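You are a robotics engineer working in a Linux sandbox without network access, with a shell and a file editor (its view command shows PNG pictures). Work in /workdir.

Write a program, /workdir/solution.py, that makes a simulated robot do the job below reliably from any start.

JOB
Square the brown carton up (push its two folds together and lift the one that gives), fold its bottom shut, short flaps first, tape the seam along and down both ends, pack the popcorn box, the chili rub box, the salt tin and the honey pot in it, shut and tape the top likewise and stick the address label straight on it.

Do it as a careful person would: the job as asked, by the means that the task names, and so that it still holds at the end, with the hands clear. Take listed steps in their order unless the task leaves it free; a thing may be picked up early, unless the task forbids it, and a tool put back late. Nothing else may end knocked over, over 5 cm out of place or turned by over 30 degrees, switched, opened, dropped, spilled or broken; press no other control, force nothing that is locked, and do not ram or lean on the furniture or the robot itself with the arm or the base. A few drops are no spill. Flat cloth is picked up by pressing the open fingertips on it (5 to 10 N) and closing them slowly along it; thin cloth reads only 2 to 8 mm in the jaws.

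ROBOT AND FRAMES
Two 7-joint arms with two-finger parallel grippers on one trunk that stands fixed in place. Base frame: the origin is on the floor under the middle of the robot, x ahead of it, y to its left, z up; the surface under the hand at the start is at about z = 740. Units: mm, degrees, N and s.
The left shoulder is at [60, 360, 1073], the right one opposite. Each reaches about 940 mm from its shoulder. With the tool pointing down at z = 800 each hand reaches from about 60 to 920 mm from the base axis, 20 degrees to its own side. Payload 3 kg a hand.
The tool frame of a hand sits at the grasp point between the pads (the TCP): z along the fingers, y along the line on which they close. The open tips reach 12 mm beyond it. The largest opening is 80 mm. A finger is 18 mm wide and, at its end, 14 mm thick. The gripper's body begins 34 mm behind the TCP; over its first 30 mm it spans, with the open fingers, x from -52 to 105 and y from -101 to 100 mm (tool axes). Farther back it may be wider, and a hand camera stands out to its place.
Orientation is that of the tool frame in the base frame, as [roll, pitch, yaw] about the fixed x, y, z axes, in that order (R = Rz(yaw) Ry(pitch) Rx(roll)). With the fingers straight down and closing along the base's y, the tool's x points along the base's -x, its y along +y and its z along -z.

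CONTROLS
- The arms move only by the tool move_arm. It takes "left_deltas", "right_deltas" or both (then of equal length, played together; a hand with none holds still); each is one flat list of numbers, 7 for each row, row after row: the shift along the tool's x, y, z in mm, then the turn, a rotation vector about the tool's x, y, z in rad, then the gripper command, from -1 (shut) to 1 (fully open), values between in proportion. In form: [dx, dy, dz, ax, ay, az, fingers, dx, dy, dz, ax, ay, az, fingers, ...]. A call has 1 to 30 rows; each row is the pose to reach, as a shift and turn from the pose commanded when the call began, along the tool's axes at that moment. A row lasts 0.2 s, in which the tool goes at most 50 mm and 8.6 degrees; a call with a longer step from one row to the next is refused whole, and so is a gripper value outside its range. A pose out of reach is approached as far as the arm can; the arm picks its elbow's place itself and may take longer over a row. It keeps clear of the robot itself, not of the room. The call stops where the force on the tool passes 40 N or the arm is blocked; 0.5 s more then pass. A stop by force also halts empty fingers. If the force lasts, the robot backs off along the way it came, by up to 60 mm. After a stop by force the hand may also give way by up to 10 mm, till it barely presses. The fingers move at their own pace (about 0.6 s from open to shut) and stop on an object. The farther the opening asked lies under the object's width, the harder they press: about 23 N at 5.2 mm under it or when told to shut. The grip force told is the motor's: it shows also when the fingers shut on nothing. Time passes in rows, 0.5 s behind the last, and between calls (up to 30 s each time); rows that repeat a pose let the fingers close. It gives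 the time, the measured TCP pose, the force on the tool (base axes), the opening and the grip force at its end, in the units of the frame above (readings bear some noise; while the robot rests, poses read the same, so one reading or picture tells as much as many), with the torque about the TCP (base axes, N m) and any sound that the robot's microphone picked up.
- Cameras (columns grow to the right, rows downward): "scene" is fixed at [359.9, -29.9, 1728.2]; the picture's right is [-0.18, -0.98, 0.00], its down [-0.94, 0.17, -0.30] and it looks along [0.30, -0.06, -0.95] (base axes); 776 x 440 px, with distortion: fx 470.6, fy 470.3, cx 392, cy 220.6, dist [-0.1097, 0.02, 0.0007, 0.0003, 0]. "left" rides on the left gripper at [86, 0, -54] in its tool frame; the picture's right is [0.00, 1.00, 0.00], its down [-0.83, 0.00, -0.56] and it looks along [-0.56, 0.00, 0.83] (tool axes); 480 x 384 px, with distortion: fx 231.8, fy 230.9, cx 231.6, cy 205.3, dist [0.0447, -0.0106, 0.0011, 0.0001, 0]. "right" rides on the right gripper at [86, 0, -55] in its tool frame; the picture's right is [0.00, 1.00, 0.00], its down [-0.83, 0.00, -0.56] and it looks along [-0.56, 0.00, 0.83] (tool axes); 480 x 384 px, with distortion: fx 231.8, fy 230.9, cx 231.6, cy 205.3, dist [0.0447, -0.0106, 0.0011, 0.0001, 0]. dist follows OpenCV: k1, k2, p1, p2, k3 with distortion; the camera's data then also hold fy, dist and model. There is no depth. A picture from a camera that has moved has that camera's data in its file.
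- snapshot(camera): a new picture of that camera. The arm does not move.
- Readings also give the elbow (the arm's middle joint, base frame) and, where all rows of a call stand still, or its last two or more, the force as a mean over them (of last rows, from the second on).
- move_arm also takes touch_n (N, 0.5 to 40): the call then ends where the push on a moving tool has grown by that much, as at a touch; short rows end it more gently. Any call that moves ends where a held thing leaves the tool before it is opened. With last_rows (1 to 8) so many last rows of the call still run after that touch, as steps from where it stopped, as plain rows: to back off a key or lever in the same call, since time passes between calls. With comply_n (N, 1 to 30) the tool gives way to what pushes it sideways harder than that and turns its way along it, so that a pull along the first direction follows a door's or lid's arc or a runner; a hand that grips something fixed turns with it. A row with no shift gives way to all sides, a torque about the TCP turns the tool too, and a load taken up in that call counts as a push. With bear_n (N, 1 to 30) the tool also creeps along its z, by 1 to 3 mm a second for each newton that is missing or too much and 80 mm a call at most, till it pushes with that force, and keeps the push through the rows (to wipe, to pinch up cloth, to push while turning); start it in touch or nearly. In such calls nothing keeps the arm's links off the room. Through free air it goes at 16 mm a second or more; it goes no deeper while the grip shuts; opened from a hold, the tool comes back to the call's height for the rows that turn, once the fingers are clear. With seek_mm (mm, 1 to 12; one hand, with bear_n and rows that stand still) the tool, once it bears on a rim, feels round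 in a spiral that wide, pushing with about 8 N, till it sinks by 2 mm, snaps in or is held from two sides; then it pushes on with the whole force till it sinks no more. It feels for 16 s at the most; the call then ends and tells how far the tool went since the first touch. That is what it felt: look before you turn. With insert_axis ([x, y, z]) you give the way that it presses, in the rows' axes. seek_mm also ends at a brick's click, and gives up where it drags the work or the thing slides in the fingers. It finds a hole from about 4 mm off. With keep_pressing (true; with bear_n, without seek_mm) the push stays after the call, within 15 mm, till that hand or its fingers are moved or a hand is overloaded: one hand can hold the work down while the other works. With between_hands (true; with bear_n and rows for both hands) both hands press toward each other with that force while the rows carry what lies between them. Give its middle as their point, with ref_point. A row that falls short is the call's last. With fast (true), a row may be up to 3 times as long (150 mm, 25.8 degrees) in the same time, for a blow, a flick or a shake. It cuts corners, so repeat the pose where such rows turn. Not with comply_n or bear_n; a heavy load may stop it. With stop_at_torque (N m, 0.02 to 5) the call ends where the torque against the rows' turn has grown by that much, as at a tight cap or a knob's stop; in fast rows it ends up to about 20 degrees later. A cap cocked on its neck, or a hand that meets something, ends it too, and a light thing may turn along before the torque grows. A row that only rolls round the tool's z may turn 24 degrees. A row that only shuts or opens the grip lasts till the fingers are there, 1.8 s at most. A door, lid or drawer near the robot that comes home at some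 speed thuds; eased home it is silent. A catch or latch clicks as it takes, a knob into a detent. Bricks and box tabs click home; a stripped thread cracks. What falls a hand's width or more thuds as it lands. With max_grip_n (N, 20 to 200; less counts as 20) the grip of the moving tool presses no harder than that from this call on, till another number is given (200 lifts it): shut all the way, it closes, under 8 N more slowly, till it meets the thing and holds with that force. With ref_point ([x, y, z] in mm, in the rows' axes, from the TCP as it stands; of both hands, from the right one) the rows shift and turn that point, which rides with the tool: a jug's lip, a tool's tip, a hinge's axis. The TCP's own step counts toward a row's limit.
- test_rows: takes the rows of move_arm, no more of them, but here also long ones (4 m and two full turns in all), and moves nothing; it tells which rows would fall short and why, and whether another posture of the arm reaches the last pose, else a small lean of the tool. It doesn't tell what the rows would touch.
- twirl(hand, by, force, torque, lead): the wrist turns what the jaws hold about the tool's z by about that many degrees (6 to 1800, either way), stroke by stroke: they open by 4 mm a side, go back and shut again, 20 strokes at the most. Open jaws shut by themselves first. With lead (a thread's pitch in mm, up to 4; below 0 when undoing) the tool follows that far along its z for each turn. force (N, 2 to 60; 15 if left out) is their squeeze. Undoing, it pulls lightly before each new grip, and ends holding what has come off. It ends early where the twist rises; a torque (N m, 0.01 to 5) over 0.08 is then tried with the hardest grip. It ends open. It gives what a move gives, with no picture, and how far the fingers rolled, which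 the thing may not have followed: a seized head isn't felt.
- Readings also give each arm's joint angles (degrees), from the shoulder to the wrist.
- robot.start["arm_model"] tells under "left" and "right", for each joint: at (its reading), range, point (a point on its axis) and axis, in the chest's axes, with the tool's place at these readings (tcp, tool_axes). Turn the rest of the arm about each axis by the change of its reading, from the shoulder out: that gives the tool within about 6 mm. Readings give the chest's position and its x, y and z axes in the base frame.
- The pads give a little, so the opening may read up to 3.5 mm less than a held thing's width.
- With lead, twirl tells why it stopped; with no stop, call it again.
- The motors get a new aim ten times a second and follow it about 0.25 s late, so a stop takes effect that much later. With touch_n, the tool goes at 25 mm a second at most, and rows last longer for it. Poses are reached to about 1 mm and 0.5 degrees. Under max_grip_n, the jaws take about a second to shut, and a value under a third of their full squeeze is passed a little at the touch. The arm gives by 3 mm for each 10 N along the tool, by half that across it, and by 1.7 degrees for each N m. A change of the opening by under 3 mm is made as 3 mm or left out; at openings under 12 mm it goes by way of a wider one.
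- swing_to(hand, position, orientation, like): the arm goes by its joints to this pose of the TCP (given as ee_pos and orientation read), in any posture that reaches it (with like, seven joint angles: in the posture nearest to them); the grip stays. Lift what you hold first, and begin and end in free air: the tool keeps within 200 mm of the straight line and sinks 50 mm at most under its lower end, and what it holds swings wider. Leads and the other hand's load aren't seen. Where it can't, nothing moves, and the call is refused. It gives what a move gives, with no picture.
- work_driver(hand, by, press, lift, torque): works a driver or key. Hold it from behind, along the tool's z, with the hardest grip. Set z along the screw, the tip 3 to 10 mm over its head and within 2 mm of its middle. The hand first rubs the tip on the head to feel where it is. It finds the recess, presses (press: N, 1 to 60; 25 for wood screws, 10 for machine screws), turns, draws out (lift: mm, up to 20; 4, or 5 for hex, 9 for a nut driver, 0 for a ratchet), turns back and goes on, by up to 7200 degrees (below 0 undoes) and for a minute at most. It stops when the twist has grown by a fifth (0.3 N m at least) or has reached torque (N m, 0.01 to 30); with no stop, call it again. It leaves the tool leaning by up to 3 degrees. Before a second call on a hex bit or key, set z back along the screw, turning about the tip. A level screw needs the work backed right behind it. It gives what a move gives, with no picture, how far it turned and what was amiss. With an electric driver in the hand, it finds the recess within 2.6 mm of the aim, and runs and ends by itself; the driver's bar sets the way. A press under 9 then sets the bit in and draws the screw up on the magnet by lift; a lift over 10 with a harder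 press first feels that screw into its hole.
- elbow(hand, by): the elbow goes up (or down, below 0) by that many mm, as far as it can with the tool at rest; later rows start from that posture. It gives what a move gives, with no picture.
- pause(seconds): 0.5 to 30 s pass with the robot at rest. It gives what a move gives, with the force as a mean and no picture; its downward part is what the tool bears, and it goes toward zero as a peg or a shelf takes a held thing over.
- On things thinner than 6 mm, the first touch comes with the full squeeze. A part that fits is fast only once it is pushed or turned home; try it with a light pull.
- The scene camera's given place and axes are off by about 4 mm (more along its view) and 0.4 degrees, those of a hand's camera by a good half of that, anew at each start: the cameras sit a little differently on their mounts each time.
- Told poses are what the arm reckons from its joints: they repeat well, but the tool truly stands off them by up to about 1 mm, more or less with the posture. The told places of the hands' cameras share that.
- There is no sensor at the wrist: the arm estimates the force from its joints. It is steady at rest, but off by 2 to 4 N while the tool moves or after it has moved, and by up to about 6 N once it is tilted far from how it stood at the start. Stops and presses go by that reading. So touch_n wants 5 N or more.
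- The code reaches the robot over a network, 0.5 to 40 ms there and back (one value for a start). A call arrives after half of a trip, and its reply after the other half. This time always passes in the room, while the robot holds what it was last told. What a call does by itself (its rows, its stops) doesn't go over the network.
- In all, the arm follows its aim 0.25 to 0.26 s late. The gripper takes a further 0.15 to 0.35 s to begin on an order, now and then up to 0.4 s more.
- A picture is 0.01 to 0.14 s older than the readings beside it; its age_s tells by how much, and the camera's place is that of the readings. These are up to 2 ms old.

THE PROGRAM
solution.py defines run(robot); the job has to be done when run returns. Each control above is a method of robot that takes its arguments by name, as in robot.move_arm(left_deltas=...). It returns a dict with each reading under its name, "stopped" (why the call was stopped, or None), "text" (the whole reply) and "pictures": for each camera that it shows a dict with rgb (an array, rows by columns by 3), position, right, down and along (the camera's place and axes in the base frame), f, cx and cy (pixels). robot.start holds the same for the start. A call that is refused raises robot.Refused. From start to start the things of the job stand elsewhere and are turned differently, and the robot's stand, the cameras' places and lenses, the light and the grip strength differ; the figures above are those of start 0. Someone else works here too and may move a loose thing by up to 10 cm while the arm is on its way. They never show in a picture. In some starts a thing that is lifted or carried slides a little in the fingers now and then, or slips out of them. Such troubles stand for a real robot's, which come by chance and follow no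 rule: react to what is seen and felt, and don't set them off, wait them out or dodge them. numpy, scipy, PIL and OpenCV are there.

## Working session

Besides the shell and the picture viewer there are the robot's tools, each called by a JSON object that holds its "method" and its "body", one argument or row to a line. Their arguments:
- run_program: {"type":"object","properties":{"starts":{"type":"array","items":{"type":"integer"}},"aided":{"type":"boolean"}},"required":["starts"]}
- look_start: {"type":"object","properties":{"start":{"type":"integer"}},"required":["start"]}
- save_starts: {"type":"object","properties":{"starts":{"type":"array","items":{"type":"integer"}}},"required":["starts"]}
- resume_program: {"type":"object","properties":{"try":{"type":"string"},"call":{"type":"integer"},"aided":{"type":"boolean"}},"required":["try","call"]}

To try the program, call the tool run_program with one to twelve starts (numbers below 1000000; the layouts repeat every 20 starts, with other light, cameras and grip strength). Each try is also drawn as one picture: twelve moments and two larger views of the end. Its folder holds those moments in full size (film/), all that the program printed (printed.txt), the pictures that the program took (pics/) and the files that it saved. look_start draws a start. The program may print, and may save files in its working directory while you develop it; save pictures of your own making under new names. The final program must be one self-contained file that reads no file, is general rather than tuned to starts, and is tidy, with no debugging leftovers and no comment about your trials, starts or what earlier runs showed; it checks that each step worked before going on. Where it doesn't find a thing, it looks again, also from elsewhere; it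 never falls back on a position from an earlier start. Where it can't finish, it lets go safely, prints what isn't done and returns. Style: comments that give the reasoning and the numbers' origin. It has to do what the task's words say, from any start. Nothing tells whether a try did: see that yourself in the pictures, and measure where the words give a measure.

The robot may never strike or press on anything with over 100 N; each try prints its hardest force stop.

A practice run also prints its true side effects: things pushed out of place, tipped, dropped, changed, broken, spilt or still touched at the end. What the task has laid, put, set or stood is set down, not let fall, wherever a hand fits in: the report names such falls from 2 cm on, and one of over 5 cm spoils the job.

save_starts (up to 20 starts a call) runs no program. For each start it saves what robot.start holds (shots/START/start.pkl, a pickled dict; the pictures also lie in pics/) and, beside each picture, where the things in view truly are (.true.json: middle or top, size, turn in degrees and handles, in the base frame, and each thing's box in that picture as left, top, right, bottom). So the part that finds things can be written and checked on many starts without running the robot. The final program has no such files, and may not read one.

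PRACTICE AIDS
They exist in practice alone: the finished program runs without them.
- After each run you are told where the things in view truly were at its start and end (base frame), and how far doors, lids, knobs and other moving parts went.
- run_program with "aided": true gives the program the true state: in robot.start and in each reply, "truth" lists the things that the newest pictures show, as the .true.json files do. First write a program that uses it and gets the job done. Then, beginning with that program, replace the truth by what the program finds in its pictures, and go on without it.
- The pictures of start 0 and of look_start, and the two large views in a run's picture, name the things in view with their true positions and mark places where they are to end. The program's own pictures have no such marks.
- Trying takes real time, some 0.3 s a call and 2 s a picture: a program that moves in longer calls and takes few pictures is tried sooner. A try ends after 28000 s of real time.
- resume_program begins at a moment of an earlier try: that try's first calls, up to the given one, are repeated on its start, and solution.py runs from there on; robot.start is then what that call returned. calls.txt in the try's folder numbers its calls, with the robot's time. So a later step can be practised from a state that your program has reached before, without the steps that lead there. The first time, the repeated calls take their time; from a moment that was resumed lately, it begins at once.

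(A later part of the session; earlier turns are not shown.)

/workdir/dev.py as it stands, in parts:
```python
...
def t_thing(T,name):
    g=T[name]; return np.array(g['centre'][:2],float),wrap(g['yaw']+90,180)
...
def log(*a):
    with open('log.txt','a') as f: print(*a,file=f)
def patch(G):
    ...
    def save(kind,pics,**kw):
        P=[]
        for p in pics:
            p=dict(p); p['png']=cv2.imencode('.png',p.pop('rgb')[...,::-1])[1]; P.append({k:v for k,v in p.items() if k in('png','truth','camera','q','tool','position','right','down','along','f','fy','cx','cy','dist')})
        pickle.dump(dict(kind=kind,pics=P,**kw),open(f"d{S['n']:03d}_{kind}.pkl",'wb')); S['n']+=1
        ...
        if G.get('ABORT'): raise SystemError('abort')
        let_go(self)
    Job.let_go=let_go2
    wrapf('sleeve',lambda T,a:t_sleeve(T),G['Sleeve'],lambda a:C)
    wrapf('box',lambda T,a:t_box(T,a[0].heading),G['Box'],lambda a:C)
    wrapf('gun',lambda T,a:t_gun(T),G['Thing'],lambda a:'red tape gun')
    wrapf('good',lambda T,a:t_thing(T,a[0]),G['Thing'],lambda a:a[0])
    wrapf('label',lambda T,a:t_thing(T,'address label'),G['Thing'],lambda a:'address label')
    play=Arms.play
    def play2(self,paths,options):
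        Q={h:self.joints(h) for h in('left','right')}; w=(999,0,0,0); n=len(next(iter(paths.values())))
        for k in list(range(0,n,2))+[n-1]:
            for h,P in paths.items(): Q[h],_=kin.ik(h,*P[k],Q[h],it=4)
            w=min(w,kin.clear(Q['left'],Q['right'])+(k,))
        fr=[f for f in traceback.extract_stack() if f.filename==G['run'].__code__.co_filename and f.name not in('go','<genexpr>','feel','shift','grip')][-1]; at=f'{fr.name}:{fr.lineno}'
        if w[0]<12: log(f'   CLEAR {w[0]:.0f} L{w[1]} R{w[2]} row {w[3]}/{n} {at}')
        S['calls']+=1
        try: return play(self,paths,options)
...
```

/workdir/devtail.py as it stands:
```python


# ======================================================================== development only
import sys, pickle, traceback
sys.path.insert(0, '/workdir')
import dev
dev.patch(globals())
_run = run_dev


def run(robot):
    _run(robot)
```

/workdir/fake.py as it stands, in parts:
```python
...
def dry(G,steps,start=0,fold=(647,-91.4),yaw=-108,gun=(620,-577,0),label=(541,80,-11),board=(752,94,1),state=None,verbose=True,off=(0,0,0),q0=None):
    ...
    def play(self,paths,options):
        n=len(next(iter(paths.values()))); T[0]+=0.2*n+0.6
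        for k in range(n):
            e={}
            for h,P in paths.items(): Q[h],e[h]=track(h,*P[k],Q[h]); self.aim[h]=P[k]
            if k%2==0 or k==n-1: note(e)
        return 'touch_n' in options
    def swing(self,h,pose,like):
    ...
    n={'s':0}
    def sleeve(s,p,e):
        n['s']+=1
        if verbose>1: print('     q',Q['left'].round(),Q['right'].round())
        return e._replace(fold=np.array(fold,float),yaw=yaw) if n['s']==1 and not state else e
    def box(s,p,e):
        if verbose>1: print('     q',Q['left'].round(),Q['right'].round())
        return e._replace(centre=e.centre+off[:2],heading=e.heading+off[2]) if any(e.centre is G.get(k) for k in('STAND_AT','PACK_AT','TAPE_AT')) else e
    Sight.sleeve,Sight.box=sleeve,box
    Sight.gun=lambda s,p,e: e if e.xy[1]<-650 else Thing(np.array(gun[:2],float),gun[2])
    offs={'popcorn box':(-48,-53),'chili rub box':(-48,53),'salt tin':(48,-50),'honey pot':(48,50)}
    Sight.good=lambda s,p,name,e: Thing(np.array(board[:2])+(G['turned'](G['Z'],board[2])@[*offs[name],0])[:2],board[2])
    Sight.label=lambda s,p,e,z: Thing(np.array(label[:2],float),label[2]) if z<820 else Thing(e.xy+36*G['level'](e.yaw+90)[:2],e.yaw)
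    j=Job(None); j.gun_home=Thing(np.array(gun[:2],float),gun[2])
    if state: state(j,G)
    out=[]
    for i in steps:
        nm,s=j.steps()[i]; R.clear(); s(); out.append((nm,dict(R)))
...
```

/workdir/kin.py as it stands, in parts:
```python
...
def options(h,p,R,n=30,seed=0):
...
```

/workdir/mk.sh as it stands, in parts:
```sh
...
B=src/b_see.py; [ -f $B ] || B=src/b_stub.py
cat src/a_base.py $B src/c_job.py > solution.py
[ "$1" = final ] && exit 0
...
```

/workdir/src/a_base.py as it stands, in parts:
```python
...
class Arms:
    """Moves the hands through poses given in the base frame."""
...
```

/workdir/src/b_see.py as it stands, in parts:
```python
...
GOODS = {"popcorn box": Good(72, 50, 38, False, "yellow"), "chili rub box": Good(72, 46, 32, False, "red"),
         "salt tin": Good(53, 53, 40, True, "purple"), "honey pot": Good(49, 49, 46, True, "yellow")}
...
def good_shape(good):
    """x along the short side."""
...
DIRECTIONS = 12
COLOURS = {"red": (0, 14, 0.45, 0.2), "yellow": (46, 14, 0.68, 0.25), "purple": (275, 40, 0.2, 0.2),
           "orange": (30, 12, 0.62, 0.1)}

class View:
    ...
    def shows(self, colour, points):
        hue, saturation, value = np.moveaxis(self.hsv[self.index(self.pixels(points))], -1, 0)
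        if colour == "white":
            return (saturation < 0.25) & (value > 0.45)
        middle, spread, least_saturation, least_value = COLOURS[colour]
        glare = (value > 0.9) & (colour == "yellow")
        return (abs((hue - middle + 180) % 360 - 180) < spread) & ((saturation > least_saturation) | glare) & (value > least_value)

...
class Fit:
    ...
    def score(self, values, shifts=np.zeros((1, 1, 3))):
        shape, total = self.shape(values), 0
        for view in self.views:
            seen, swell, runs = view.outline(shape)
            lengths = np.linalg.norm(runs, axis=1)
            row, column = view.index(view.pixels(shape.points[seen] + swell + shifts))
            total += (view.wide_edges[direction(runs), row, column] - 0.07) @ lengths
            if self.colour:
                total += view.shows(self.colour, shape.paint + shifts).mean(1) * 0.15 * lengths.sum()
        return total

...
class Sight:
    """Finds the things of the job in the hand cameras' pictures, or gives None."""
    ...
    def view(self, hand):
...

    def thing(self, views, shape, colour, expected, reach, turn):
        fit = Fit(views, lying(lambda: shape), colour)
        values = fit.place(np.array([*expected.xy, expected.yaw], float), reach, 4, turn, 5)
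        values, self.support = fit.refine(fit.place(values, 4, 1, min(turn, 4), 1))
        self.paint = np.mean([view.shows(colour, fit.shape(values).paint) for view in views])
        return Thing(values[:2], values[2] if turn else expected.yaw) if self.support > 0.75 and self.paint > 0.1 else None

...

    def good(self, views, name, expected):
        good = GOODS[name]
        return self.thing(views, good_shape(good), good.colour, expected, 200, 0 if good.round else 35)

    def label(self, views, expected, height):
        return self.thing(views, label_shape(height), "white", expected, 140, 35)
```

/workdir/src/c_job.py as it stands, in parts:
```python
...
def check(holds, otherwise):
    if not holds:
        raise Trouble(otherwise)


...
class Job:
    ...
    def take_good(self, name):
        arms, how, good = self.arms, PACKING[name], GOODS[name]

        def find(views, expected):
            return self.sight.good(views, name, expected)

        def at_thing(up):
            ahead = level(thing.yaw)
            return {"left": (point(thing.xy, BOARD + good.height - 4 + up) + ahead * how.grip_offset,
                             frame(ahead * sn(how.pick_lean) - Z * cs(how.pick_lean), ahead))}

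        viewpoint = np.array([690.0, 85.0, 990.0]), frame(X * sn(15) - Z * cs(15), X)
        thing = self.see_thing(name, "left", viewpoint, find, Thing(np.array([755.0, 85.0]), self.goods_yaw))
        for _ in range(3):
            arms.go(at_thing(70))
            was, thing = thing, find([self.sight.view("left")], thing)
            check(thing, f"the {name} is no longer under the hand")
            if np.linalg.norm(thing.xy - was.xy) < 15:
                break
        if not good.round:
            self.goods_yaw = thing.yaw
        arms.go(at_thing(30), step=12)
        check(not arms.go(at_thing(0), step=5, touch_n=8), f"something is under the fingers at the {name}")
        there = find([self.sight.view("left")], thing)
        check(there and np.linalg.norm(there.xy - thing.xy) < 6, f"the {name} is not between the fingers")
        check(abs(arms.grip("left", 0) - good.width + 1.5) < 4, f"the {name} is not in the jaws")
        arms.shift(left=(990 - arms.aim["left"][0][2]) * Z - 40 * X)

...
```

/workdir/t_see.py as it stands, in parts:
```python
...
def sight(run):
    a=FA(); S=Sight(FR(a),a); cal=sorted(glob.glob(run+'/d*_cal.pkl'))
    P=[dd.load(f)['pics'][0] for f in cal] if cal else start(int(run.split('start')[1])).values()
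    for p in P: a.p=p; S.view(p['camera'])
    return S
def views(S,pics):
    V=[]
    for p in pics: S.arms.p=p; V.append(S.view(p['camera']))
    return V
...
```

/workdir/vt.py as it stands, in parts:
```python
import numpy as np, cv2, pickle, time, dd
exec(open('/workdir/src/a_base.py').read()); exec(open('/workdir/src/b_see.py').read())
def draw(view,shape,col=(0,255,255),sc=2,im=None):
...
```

View /workdir/v/m1.png

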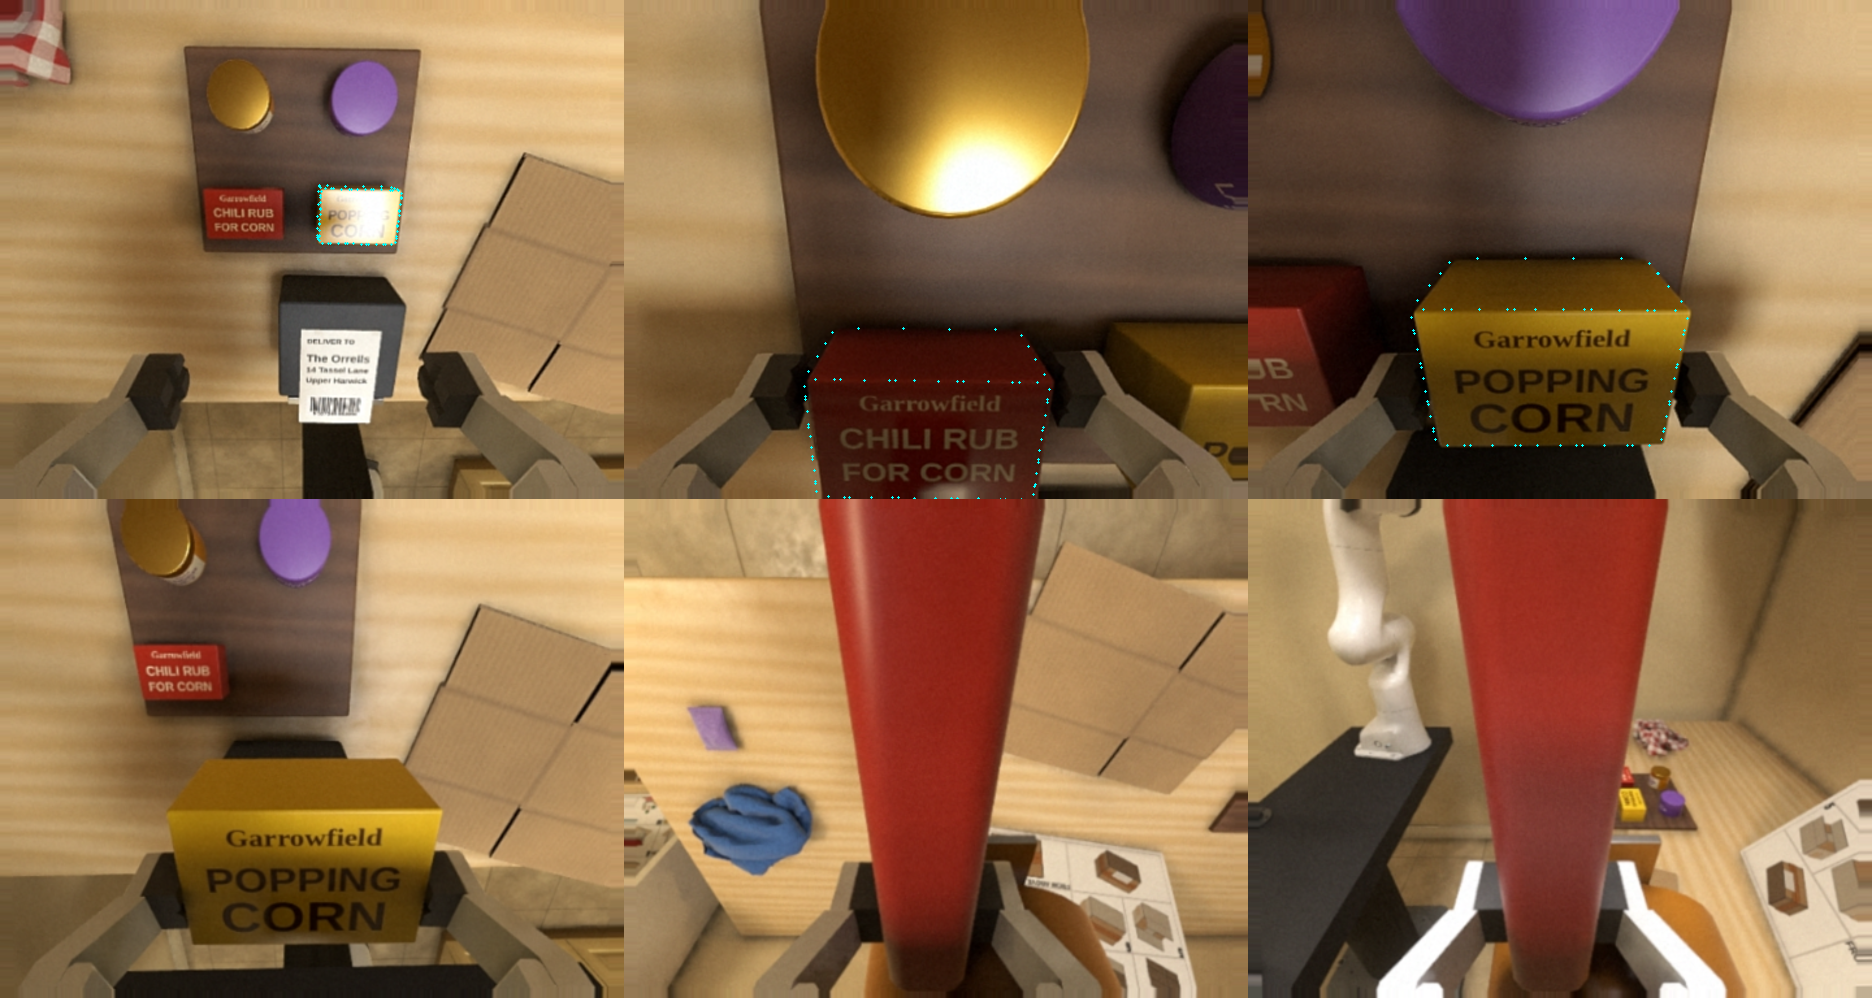

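```bash
cd /workdir && grep -h '^      q' runs/060*/log.txt runs/061*/log.txt | cut -c9-75 | awk 'NR%2' ; python - <<'E'
s=open('src/b_see.py').read()
s=s.replace('glare = (value > 0.9) & (colour == "yellow")','glare = (value > 0.97) & (colour == "yellow")')
s=s.replace('''COLOURS = {"red": (0, 14, 0.45, 0.2), "yellow": (46, 14, 0.68, 0.25), "purple": (275, 40, 0.2, 0.2),
           "orange": (30, 12, 0.62, 0.1)}''','''COLOURS = {"red": (0, 14, 0.5), "yellow": (46, 15, 0.68), "purple": (285, 50, 0.25), "orange": (30, 12, 0.62)}''')
s=s.replace("middle, spread, least_saturation, least_value =","middle, spread, least_saturation =").replace("(value > least_value)","(value > 0.08)")
s=s.replace(".mean(1) * 0.15 * lengths.sum()",".mean(1) * 0.1 * lengths.sum()")
s=s.replace("def thing(self, views, shape, colour, expected, reach, turn):","def thing(self, views, shape, colour, expected, reach, turn, least_support=0.75):").replace("self.support > 0.75 and","self.support > least_support and")
s=s.replace('''    def good(self, views, name, expected):
        good = GOODS[name]
        return self.thing(views, good_shape(good), good.colour, expected, 200, 0 if good.round else 35)
''','''    def good(self, views, name, expected):
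        good = GOODS[name]
        return self.thing(views, good_shape(good), good.colour, expected, 200, 0 if good.round else 35)

    def still_there(self, views, name, expected):
        good = GOODS[name]
        there = self.thing(views, good_shape(good), good.colour, expected, 60, 0, 0.3)
        return there and np.linalg.norm(there.xy - expected.xy) < 6
''')
open('src/b_see.py','w').write(s)
s=open('src/c_job.py').read()
s=s.replace('''        there = find([self.sight.view("left")], thing)
        check(there and np.linalg.norm(there.xy - thing.xy) < 6, f"the {name} is not between the fingers")
''','''        check(self.sight.still_there([self.sight.view("left")], name, thing), f"the {name} is not between the fingers")
''')
open('src/c_job.py','w').write(s)
s=open('dev.py').read()
s=s.replace("    play=Arms.play\n","""    st=Sight.still_there
    def st2(self,views,name,e):
        p=views[0].pic; r=st(self,views,name,e); save('good',[p],args=[name,tuple(e)],true=t_thing(p['truth'],name) if name in p['truth'] else None,T=p['truth'],last=True)
        log(f"   d{S['n']-1} still",r,f's{self.support:.2f} p{self.paint:.2f}'); return r
    Sight.still_there=st2
    play=Arms.play
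""")
open('dev.py','w').write(s)
s=open('fake.py').read()
s=s.replace("    Sight.sleeve,Sight.box=sleeve,box\n","    Sight.sleeve,Sight.box=sleeve,box; Sight.still_there=lambda *a:True\n").replace("return 'touch_n' in options","return options.get('touch_n')==6")
open('fake.py','w').write(s)
E
python t_see.py 20 good 059 060 061 062_start42 | cut -c1-80
```

```text
(32,38,10,71,4,63,-52) (-35,10,28,114,9,60,-102) aimerr ['(-0,0,0.3
(36,40,10,66,2,66,-47) (-38,5,26,116,11,63,-108) aimerr ['(-0.3,-0.
(34,22,4,69,8,82,-53) (-36,-5,31,102,15,84,-97) aimerr ['(0.1,-0.3,
(34,24,3,65,8,84,-53) (-28,-3,24,100,13,84,-96) aimerr ['(0.5,0.4,-
(36,24,1,66,9,83,-54) (-29,-3,24,100,14,84,-96) aimerr ['(-0.4,-0.7
(33,25,8,76,6,72,-52) (-32,-4,26,111,14,74,-100) aimerr ['(-0.2,0.3
(31,24,10,76,5,72,-52) (-29,-4,23,111,14,74,-100) aimerr ['(0.3,0.2
(33,24,7,76,7,72,-52) (-37,-4,31,112,15,74,-101) aimerr ['(0.5,1,0)
(29,22,10,80,6,71,-54) (-25,-3,22,111,14,73,-98) aimerr ['(0.6,1.3,
(33,22,5,80,8,71,-55) (-28,-3,24,111,14,73,-98) aimerr ['(0.5,-0.3,
(36,22,1,80,10,71,-56) (-33,-3,30,111,14,73,-98) aimerr ['(-0,-0.2,
runs/059_start5 {'left': [1.2, -1.9, -0.5], 'right': [-1.7, 4.7, 1.6]}
  d020_good (-1.3,2.7,-0.7) sup 0.97 paint 0.11 0.8s 
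  d021_good (-0.8,1.8,-0.8) sup 1.00 paint 1.00 0.9s 
runs/060_start29 {'right': [-1.5, -1.3, 0.1], 'left': [-0.6, -2.9, 0.5]}
  d020_good (nan) sup 0.92 paint 0.00 0.6s 
  d021_good (0.1,-1.2,-0.4) sup 1.00 paint 0.11 0.7s 
  d022_good (-0,-1.8,-0.8) sup 0.99 paint 1.00 1.0s 
  d025_good (-0.1,-3.5,-0.7) sup 1.00 paint 0.56 0.6s 
  d026_good (-0.7,-2.5,-0.6) sup 0.99 paint 0.33 1.1s 
  d029_good (-0.2,-3.1,-2.5) sup 1.00 paint 1.00 0.1s 
  d030_good (0.2,-2.2,-1.6) sup 0.97 paint 1.00 0.1s 
  d033_good (-0.7,-2.6,-1.1) sup 1.00 paint 0.80 0.1s 
  d034_good (1,-2.5,-1.2) sup 1.00 paint 1.00 0.1s 
runs/061_start29 {'left': [-0.8, -3.0, 0.8], 'right': [-1.1, 0.0, -0.1]}
  d003_good (-0.1,-3,0.3) sup 1.00 paint 0.80 0.1s 
  d004_good (0.6,-3.2,-1.3) sup 1.00 paint 1.00 0.1s 
  d005_good (-0.1,-3.2,2.3) sup 0.90 paint 1.00 0.1s 
runs/062_start42 {'right': [0.8, -0.4, -5.4], 'left': [0.0, 1.5, -0.1]}
  d006_good (-0.1,0.7,-0.3) sup 0.92 paint 0.44 0.8s 
  d007_good (0.2,0.9,0.4) sup 1.00 paint 0.33 0.9s 
  d008_good (0.6,-0.4,0.1) sup 1.00 paint 1.00 0.8s 
  d009_good (-0.5,-0.7,0.4) sup 1.00 paint 0.89 0.9s 
  d012_good (nan) sup 0.69 paint 0.00 0.6s 
  d013_good (9.3,-0.6,0.1) sup 0.80 paint 1.00 0.8s 
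  d014_good (-17.2,-1.2,0.9) sup 0.76 paint 0.56 0.8s 
  d017_good (0.3,0.4,-0.5) sup 1.00 paint 1.00 0.1s 
  d018_good (0.7,-0.7,2.8) sup 0.97 paint 1.00 0.1s 
  d019_good (0,-0.7,1.2) sup 0.84 paint 1.00 0.1s 
  d022_good (-0.2,1,2.5) sup 1.00 paint 1.00 0.1s 
  d023_good (1.2,-0.5,-1.1) sup 1.00 paint 1.00 0.1s 
  d024_good (0.4,-0.7,-2.2) sup 0.94 paint 1.00 0.1s 
```

```bash
cd /workdir && ls && wc -l src/*.py && cat mk.sh && cat src/a_base.py
```

```text
__pycache__
c_job_v1.py
dd.py
dev.py
devtail.py
fake.py
kin.py
lg.sh
lib0.py
mk.sh
mont.py
pics
runs
search.py
sheet.py
shots
solution.py
src
start0
steps.py
t1.py
t_all.py
t_col.py
t_ik.py
t_ik2.py
t_ik3.py
t_lab.py
t_pad.py
t_see.py
t_sw.py
t_tape.py
t_tp.py
tab.py
v
vis0.py
vt.py
x1.py
x2.py
x3.py
x_shoot.py
  169 src/a_base.py
  314 src/b_see.py
   23 src/b_stub.py
  592 src/c_job.py
 1098 total
#!/bin/bash
# mk.sh truth|dev|final [extra.py]
cd /workdir
B=src/b_see.py; [ -f $B ] || B=src/b_stub.py
cat src/a_base.py $B src/c_job.py > solution.py
[ "$1" = final ] && exit 0
[ "$1" = truth ] && echo "USE_TRUTH = True" >> solution.py
[ -n "$2" ] && cat $2 >> solution.py
cat devtail.py >> solution.py
python -c "import ast;ast.parse(open('solution.py').read())"
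import re
from collections import namedtuple
from functools import partial

import cv2
import numpy as np
from scipy.ndimage import map_coordinates
from scipy.spatial.transform import Rotation, Slerp

# ---------------------------------------------------------------------------- geometry
HANDS = ("left", "right")
X, Y, Z = np.eye(3)
TABLE = 740.0


def cs(angle):
    return np.cos(np.radians(angle))


def sn(angle):
    return np.sin(np.radians(angle))


def level(heading):
    """The level unit vector with this heading."""
    return np.array([cs(heading), sn(heading), 0.0])


def point(xy, z):
    return np.array([xy[0], xy[1], z], float)


def unit(v):
    return np.asarray(v, float) / np.linalg.norm(v)


def turned(axis, angle):
    return Rotation.from_rotvec(unit(axis) * np.radians(angle)).as_matrix()


def frame(z, x):
    """Tool axes with the fingers along z and the camera's side as near to x as can be."""
    z = unit(z)
    x = unit(x - z * (x @ z))
    return np.column_stack([x, np.cross(z, x), z])


def leaning(side, lean):
    """Fingers down, the wrist leaning by `lean` toward `side`, the camera on that side."""
    return frame(-side * sn(lean) - Z * cs(lean), side * cs(lean) - Z * sn(lean))


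def placed(feature, where, axes):
    """The tool pose that brings `feature` (tool frame) to `where`."""
    return where - axes @ np.asarray(feature, float), axes


def sides(left):
    """Each hand with the side that it works from."""
    return (("left", left), ("right", -left))


# Places on the hand. The tips are 12 mm beyond the TCP and a finger is 18 mm wide.
TIP = (0, 0, 12)
INNER_EDGE = (-9, 0, 12)
OUTER_EDGE = (9, 0, 12)
DOWN = leaning(-X, 0)


class Trouble(Exception):
    """A step did not go as it should."""


# ---------------------------------------------------------------------------- moving
class Arms:
    """Moves the hands through poses given in the base frame."""

    def __init__(self, robot):
        self.robot, self.now = robot, robot.start
        self.aim = {hand: self.pose(hand) for hand in HANDS}
        self.opening = {hand: 80.0 for hand in HANDS}
        self.sounds = []

    def pose(self, hand):
        axes = Rotation.from_euler("xyz", self.now[hand + "_orientation"], degrees=True)
        return np.array(self.now[hand + "_ee_pos"], float), axes.as_matrix()

    def force(self, hand):
        return np.array(self.now[hand + "_force"], float)

    def width(self, hand):
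        return self.now[hand + "_width"]

    def joints(self, hand):
        return np.array(self.now[hand + "_joint angles"], float)

    def go(self, *stations, step=45, turn=8, rows=1, jaws=None, **options):
        """Straight lines through stations ({hand: pose}), by at most `step` mm and `turn`
        degrees a row. Returns whether a touch that was asked for ended the move."""
        self.opening.update(jaws or {})
        paths = {hand: [] for station in stations for hand in station}
        at = {hand: self.aim[hand] for hand in paths}
        for station in stations:
            count = rows
            for hand, (p, axes) in station.items():
                angle = np.degrees(Rotation.from_matrix(at[hand][1].T @ axes).magnitude())
                need = max(np.linalg.norm(p - at[hand][0]) / step, angle / turn)
                count = max(count, int(np.ceil(need)))
            for hand, (p0, axes0) in at.items():
                p1, axes1 = at[hand] = station.get(hand, at[hand])
                between = Slerp([0, 1], Rotation.from_matrix([axes0, axes1]))
                paths[hand] += [(p0 + (p1 - p0) * k, between(k).as_matrix())
                                for k in np.linspace(0, 1, count + 1)[1:]]
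        total = len(next(iter(paths.values())))
        return any(self.play({hand: path[first:first + 30] for hand, path in paths.items()}, options)
                   for first in range(0, total, 30))

    def play(self, paths, options):
        deltas = {}
        for hand, path in paths.items():
            p0, axes0 = self.aim[hand]
            deltas[hand + "_deltas"] = [
                float(value) for p, axes in path
                for value in (*axes0.T @ (p - p0), *Rotation.from_matrix(axes0.T @ axes).as_rotvec(),
                              self.opening[hand] / 40 - 1)]
            self.aim[hand] = path[-1]
        self.now = self.robot.move_arm(**deltas, **options)
        self.sounds += [word for heard in re.findall("heard:(.*)", self.now["text"]) for word in re.findall(r"\w+", heard)]
        stopped = self.now["stopped"] or ("out of reach" if "out of reach" in self.now["text"] else None)
        if not stopped:
            return False
        self.settle()
        if "as much as was asked" in stopped:
            return True
        raise Trouble("the move was stopped: " + stopped)

    def settle(self):
        """After a stop the robot's aim is where it stands, no longer where it was sent."""
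        self.aim = {hand: self.pose(hand) for hand in HANDS}

    def shift(self, **by):
        self.go({hand: (self.aim[hand][0] + d, self.aim[hand][1]) for hand, d in by.items()}, step=30)

    def grip(self, hand, opening):
        self.go({hand: self.aim[hand]}, rows=5, jaws={hand: opening})
        return self.width(hand)

    def wait(self, seconds):
        self.now = self.robot.pause(seconds=seconds)

    def swing(self, hand, pose, like):
        orientation = Rotation.from_matrix(pose[1]).as_euler("xyz", degrees=True)
        self.now = self.robot.swing_to(hand=hand, position=pose[0].tolist(),
                                       orientation=orientation.tolist(), like=[float(a) for a in like])
        self.aim[hand] = pose
        if self.now["stopped"]:
            self.settle()
            raise Trouble("the swing was stopped: " + self.now["stopped"])

    def feel(self, station, depths, push, enough):
        """Goes on through station(depth) till push() has grown by `enough` since the first
        depth, which is to be in free air. Returns that depth, or None if nothing resisted."""
        self.go(station(depths[0]), step=6)
        free = push()
        for depth in depths[1:]:
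            self.go(station(depth), step=3)
            if push() - free >= enough:
                return depth
        return None
```

```bash
cd /workdir && cat src/b_see.py
```

```text
# ---------------------------------------------------------------------------- shapes
Thing = namedtuple("Thing", "xy yaw")
Sleeve = namedtuple("Sleeve", "fold yaw ring")
Good = namedtuple("Good", "width depth height round colour")
GOODS = {"popcorn box": Good(72, 50, 38, False, "yellow"), "chili rub box": Good(72, 46, 32, False, "red"),
         "salt tin": Good(53, 53, 40, True, "purple"), "honey pot": Good(49, 49, 46, True, "yellow")}
BOARD, FEEDER = 752.0, 815.0
CARD = 3.5


class Box(namedtuple("Box", "centre heading skew short_flaps long_flaps bottom_up")):
    @property
    def rim(self):
        return 922.5 if self.bottom_up else 847.5


class Shape(namedtuple("Shape", "points runs swell panels paint")):
    """An outline in short pieces (middle, run, and half the sheet's thickness), the panels that
    may hide it (corner and two sides), and points that bear the thing's colour."""

    def join(self, other):
        return Shape(*map(np.concatenate, zip(self, other)))

    def moved(self, axes, origin):
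        panels = self.panels @ axes.T
        panels[:, 0] += origin
        return Shape(self.points @ axes.T + origin, self.runs @ axes.T, self.swell @ axes.T, panels,
                     self.paint @ axes.T + origin)


def sheets(panels, thickness=0.01, painted=False, pieces=10):
    panels = np.array(panels, float)
    corner, a, b = panels[:, 0], panels[:, 1], panels[:, 2]
    starts, edges = np.stack([corner, corner + a, corner + a + b, corner + b], 1), np.stack([a, b, -a, -b], 1)
    points = starts[:, :, None] + edges[:, :, None] * ((np.arange(pieces) + 0.5) / pieces)[:, None]
    normal = np.cross(a, b)
    swell = normal * thickness / 2 / np.linalg.norm(normal, axis=1, keepdims=True)
    paint = [corner + a * i + b * j for i in (0.15, 0.5, 0.85) for j in (0.15, 0.5, 0.85) if painted]
    return Shape(points.reshape(-1, 3), np.repeat(edges.reshape(-1, 3), pieces, 0) / pieces,
                 np.repeat(swell, 4 * pieces, 0), panels, np.reshape(paint, (-1, 3)))


def line(corners, pieces=1, paint=()):
    corners = np.array(corners, float)
    runs = np.diff(corners, axis=0) / pieces
    points = (corners[:-1, None] + runs[:, None] * (np.arange(pieces) + 0.5)[:, None]).reshape(-1, 3)
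    return Shape(points, np.repeat(runs, pieces, 0), 0 * points, np.zeros((0, 3, 3)), np.reshape(paint, (-1, 3)))


def disc(centre, radius, painted=True):
    spokes = np.array([level(angle) for angle in range(0, 361, 10)]) * radius
    return line(centre + spokes, paint=centre + 0.7 * spokes[::4] if painted else ())


def sleeve_shape(ring):
    """Origin at the lower fold, x along the wall that lies on the table."""
    short, long = 150 * (X * cs(ring) + Z * sn(ring)), 220 * X
    panels, corner = [], point((0, 0), TABLE + 3.5)
    for side, end in ((short, 126), (long, 129.5), (-short, 126), (-long, 129.5)):
        along = unit(side)
        middle = corner + np.cross(along, Y) * CARD / 2
        panels.append((middle - 53 * Y, side, 106 * Y))
        panels += [(middle + 2 * along + 53 * y, side - 4 * along, (end - 53) * y) for y in (Y, -Y)]
        corner = corner + side
    return sheets(panels, CARD)


def box_shape(rim, skew, left, right, far, near):
    """Origin under the middle, x along the long walls. A flap's angle is 0 upright, 90 shut."""
    short, long = 150 * level(90 + skew), 220 * X
    panels, corner = [], point(-(short + long) / 2, TABLE)
    for side, angle, hinge in ((long, right, rim), (short, far, rim - CARD), (-long, left, rim), (-short, near, rim - CARD)):
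        along = unit(side)
        inward = np.cross(Z, along)
        middle = corner - inward * CARD / 2
        panels.append((middle, side, Z * (hinge - TABLE)))
        panels.append((point(middle, hinge) + 2 * along, side - 4 * along, 76 * (Z * cs(angle) + inward * sn(angle))))
        corner = corner + side
    return sheets(panels, CARD)


def gun_shape():
    """Origin at the place to grip, x toward the roll."""
    hub = np.array([74.5, 29.0, 795.0])
    return sheets([((-113, -10.3, 783), 128 * X, 20.6 * Y)], painted=True).join(disc(hub, 37)).join(disc(hub, 54, False))


def good_shape(good):
    """x along the short side."""
    if good.round:
        return disc(Z * (BOARD + good.height), good.width / 2)
    a, b, up = good.depth * X, good.width * Y, good.height * Z
    corner = point(-(a + b) / 2, BOARD)
    return sheets([(corner + up, a, b)], painted=True).join(
        sheets([(corner, a, up), (corner + b, a, up), (corner, b, up), (corner + a, b, up)], pieces=4))


def label_shape(height):
    return sheets([((-57, -38, height), 114 * X, 76 * Y)], painted=True)


def pads_shape():
    """The black pads of the open fingers as the hand's own camera sees them, in the tool frame."""
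    left, right = (line([(7.4, y * 40.5, 10.6), (7.4, y * 50.5, 10.6), (7.4, y * 50.5, -4.7)], 5).join(
        line([(7.4, y * 49.5, -4.7), (-10.2, y * 49.5, -4.7), (-10.2, y * 41, -4.7)], 5)) for y in (1, -1))
    return left.join(right)


# ---------------------------------------------------------------------------- seeing
TONES = np.array([[1 / 3, 1 / 3, 1 / 3], [3.6, -5, 1.4], [1, 0, -1]], np.float32)
DIRECTIONS = 12
COLOURS = {"red": (0, 14, 0.5), "yellow": (46, 15, 0.68), "purple": (285, 50, 0.25), "orange": (30, 12, 0.62)}


class View:
    """A picture without its distortion, and how clear an edge of each direction is at each pixel."""

    def __init__(self, picture):
        camera = np.array([[picture["f"], 0, picture["cx"]], [0, picture["fy"], picture["cy"]], [0, 0, 1]])
        self.size = np.array(picture["rgb"].shape[1::-1])
        maps = cv2.initUndistortRectifyMap(camera, np.array(picture["dist"], float), None, camera, self.size, cv2.CV_32FC1)
        self.rgb = cv2.remap(np.asarray(picture["rgb"], np.float32), *maps, cv2.INTER_LINEAR, borderMode=cv2.BORDER_REPLICATE)
        self.eye = np.array(picture["position"], float)
        self.lens = camera @ np.array([picture[axis] for axis in ("right", "down", "along")])
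        tones = cv2.GaussianBlur(np.log(self.rgb + 16) @ TONES.T, (0, 0), 0.8)
        slope_x, slope_y = (cv2.Sobel(tones, -1, *order) / 8 for order in ((1, 0), (0, 1)))
        column, row = np.meshgrid(np.arange(-5, 6), np.arange(-5, 6))
        edges = []
        for angle in np.arange(DIRECTIONS) * 180 / DIRECTIONS:
            c, s = float(cs(angle)), float(sn(angle))
            stroke = np.exp(-((column * c + row * s) / 4.5) ** 2 - ((row * c - column * s) / 0.6) ** 2)
            step = cv2.filter2D(slope_y * c - slope_x * s, -1, stroke / stroke.sum())
            step = np.sqrt(np.einsum("ijk,ijk->ij", step, step))
            step = step / (step + 0.06)
            edges.append(step - cv2.blur(step, (13, 13)))
        self.edges = np.array(edges)
        self.edges[:, (0, -1)] = self.edges[:, :, (0, -1)] = 0
        self.wide_edges = np.array([cv2.dilate(edge, np.ones((3, 3))) for edge in self.edges])
        self.hsv = cv2.cvtColor(cv2.GaussianBlur(self.rgb, (0, 0), 1.2) / 255, cv2.COLOR_RGB2HSV)

    def pixels(self, points):
        ray = (points - self.eye) @ self.lens.T
        return ray[..., :2] / np.maximum(ray[..., 2:], 1)

    def index(self, pixels):
        column, row = np.moveaxis(np.clip(np.rint(pixels), 0, self.size - 1).astype(int), -1, 0)
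        return row, column

    def shows(self, colour, points):
        hue, saturation, value = np.moveaxis(self.hsv[self.index(self.pixels(points))], -1, 0)
        if colour == "white":
            return (saturation < 0.25) & (value > 0.45)
        middle, spread, least_saturation = COLOURS[colour]
        glare = (value > 0.97) & (colour == "yellow")
        return (abs((hue - middle + 180) % 360 - 180) < spread) & ((saturation > least_saturation) | glare) & (value > 0.08)

    def outline(self, shape):
        """The pieces in sight: their numbers, their offset to the sheet's contour, their run in pixels."""
        normal = np.cross(shape.panels[:, 1], shape.panels[:, 2])
        normal /= np.linalg.norm(normal, axis=1, keepdims=True)
        to_panel = np.linalg.inv(np.stack([shape.panels[:, 1], shape.panels[:, 2], normal], 1))
        local = (np.vstack([shape.points, self.eye]) - shape.panels[:, :1]) @ to_panel
        there, eye = local[:, :-1], local[:, -1:]
        behind = there[..., 2] * np.sign(eye[..., 2]) < -CARD
        through = there + (eye - there) * (abs(there[..., 2:]) / (abs(there[..., 2:]) + abs(eye[..., 2:]) + 1e-9))
        seen = np.flatnonzero(~(behind & (abs(through[..., :2] - 0.5) < 0.51).all(-1)).any(0))
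        points, runs, swell = shape.points[seen], shape.runs[seen], shape.swell[seen]
        sight = points - self.eye
        side = -np.sign(np.sum(sight * swell, 1) * np.sum(sight * np.cross(runs, swell), 1))
        return seen, swell * side[:, None], self.pixels(points + runs / 2) - self.pixels(points - runs / 2)


def direction(runs):
    return np.rint(np.arctan2(runs[:, 1], runs[:, 0]) / np.pi * DIRECTIONS).astype(int) % DIRECTIONS


class Fit:
    """Lays shape(values) on the edges of some views. The first two values are x and y."""

    def __init__(self, views, shape, colour=None):
        self.views, self.shape, self.colour = views, shape, colour

    def score(self, values, shifts=np.zeros((1, 1, 3))):
        shape, total = self.shape(values), 0
        for view in self.views:
            seen, swell, runs = view.outline(shape)
            lengths = np.linalg.norm(runs, axis=1)
            row, column = view.index(view.pixels(shape.points[seen] + swell + shifts))
            total += (view.wide_edges[direction(runs), row, column] - 0.07) @ lengths
            if self.colour:
                total += view.shows(self.colour, shape.paint + shifts).mean(1) * 0.1 * lengths.sum()
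        return total

    def search(self, values, number, choices, reach=0, step=1):
        """The best of the choices for one of the values, each tried on a grid of places."""
        offsets = np.arange(-reach, reach + 1, step)
        shifts = np.stack(np.meshgrid(offsets, offsets, [0]), -1).reshape(-1, 1, 3)
        tries = np.tile(values, (len(choices), 1))
        tries[:, number] = choices
        scores = np.array([self.score(each, shifts) for each in tries])
        best, shift = np.unravel_index(scores.argmax(), scores.shape)
        tries[best, :2] += shifts[shift, 0, :2]
        return tries[best]

    def place(self, values, reach, step, turn, turn_step):
        return self.search(values, 2, values[2] + np.arange(-turn, turn + 1, turn_step), reach, step)

    def refine(self, values, reaches=(4, 3, 2, 2)):
        """Gauss-Newton steps toward the nearest clear edges. Returns the values and the share of
        the outline that lies on one."""
        for reach in reaches:
            shape, nudged = self.shape(values), [self.shape(values + d) for d in np.eye(len(values)) * 0.5]
            offsets = np.arange(-reach, reach + 0.1, 0.25)
            normal, gain, found, whole = 0.02 * np.eye(len(values)), 0, 0, 1e-9
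            for view in self.views:
                seen, swell, runs = view.outline(shape)
                lengths = np.linalg.norm(runs, axis=1) + 1e-9
                across = runs[:, ::-1] * (-1, 1) / lengths[:, None]
                pixels = view.pixels(shape.points[seen] + swell)
                column, row = np.moveaxis(pixels[:, None] + offsets[:, None] * across[:, None], -1, 0)
                clear = map_coordinates(view.edges, (direction(runs)[:, None] + 0 * row, row, column), order=1)
                gap = offsets[(clear - 0.04 * (offsets / reach) ** 2).argmax(1)]
                on_edge = (clear.max(1) > 0.08) & (abs(gap) < reach)
                weight = lengths * on_edge * np.minimum(clear.max(1), 0.25) / (1 + (2 * gap / reach) ** 2)
                slopes = np.array([2 * np.sum((view.pixels(each.points[seen] + swell) - pixels) * across, 1) for each in nudged])
                normal += (slopes * weight) @ slopes.T
                gain += (slopes * weight) @ gap
                found += lengths @ on_edge
                whole += lengths @ ((pixels > 0) & (pixels < view.size)).all(1)
            values = values + np.linalg.solve(normal, gain)
        return values, found / whole


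def lying(model):
    """shape(values) for a model on the table: x, y, yaw, and then the model's own values."""
    return lambda values: model(*values[3:]).moved(turned(Z, values[2]), point(values, 0))


class Sight:
    """Finds the things of the job in the hand cameras' pictures, or gives None."""

    def __init__(self, robot, arms):
        self.robot, self.arms = robot, arms
        self.mount_error = {}

    def picture(self, hand):
        return self.robot.snapshot(camera=hand)["pictures"][hand]

    def view(self, hand):
        picture, (tcp, axes) = self.picture(hand), self.arms.pose(hand)
        view = View(picture)
        if hand not in self.mount_error and self.arms.width(hand) > 79:
            fit = Fit([view], lambda shift: pads_shape().moved(axes, tcp + shift))
            shift, support = fit.refine(fit.place(np.zeros(3), 8, 1, 8, 1))
            if support > 0.9:
                self.mount_error[hand] = axes.T @ shift
        view.eye -= axes @ self.mount_error.get(hand, np.zeros(3))
        return view

    def carton(self, fit, guess, turn, rings, flaps=()):
        """The better of a search near the guess and one far round it; the angles are tried in turn."""
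        near, far = fit.place(guess, 16, 4, 9, 3), fit.place(guess, 120, 6, turn, 4)
        fits = []
        for values in [near] + [far] * bool(abs(far - near).max() > 8):
            for reach, step in ((16, 4), (4, 2)):
                values = fit.place(fit.search(values, 3, rings, reach, step), reach, step, step * 2, step / 2)
                for number, angles in enumerate(flaps, 4):
                    values = fit.search(values, number, angles)
            fits.append(fit.refine(values))
        values, self.support = max(fits, key=lambda each: fit.score(each[0])[0])
        return values if self.support > 0.55 else None

    def sleeve(self, views, expected):
        guess = np.array([*expected.fold, expected.yaw, expected.ring], float)
        values = self.carton(Fit(views, lying(sleeve_shape)), guess, 36, range(2, 120, 3))
        return None if values is None else Sleeve(values[:2], *values[2:])

    def box(self, views, expected):
        """Flaps that lie under others, or under tape, are taken to be shut."""
        free = 0 if min(expected.long_flaps) > 80 else 2 if min(expected.long_flaps) > 30 else 4
        shut = (90,) * (4 - free)
        flaps = (*expected.long_flaps, *expected.short_flaps)[:free]
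        guess = np.array([*expected.centre, expected.heading, expected.skew, *flaps], float)
        long, short = range(-90, 91, 5), range(-20, 111, 5)
        values = self.carton(Fit(views, lying(lambda *angles: box_shape(expected.rim, *angles, *shut))), guess,
                             20, range(-36, 37, 3), (long, long, short, short)[:free])
        if values is None:
            return None
        flaps = (*values[4:], *shut)
        return Box(values[:2], values[2], values[3], flaps[2:], flaps[:2], expected.bottom_up)

    def thing(self, views, shape, colour, expected, reach, turn, least_support=0.75):
        fit = Fit(views, lying(lambda: shape), colour)
        values = fit.place(np.array([*expected.xy, expected.yaw], float), reach, 4, turn, 5)
        values, self.support = fit.refine(fit.place(values, 4, 1, min(turn, 4), 1))
        self.paint = np.mean([view.shows(colour, fit.shape(values).paint) for view in views])
        return Thing(values[:2], values[2] if turn else expected.yaw) if self.support > least_support and self.paint > 0.1 else None

    def gun(self, views, expected):
        return self.thing(views, gun_shape(), "red", expected, 140, 30)

    def good(self, views, name, expected):
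        good = GOODS[name]
        return self.thing(views, good_shape(good), good.colour, expected, 200, 0 if good.round else 35)

    def still_there(self, views, name, expected):
        good = GOODS[name]
        there = self.thing(views, good_shape(good), good.colour, expected, 60, 0, 0.3)
        return there and np.linalg.norm(there.xy - expected.xy) < 6

    def label(self, views, expected, height):
        return self.thing(views, label_shape(height), "white", expected, 140, 35)
```

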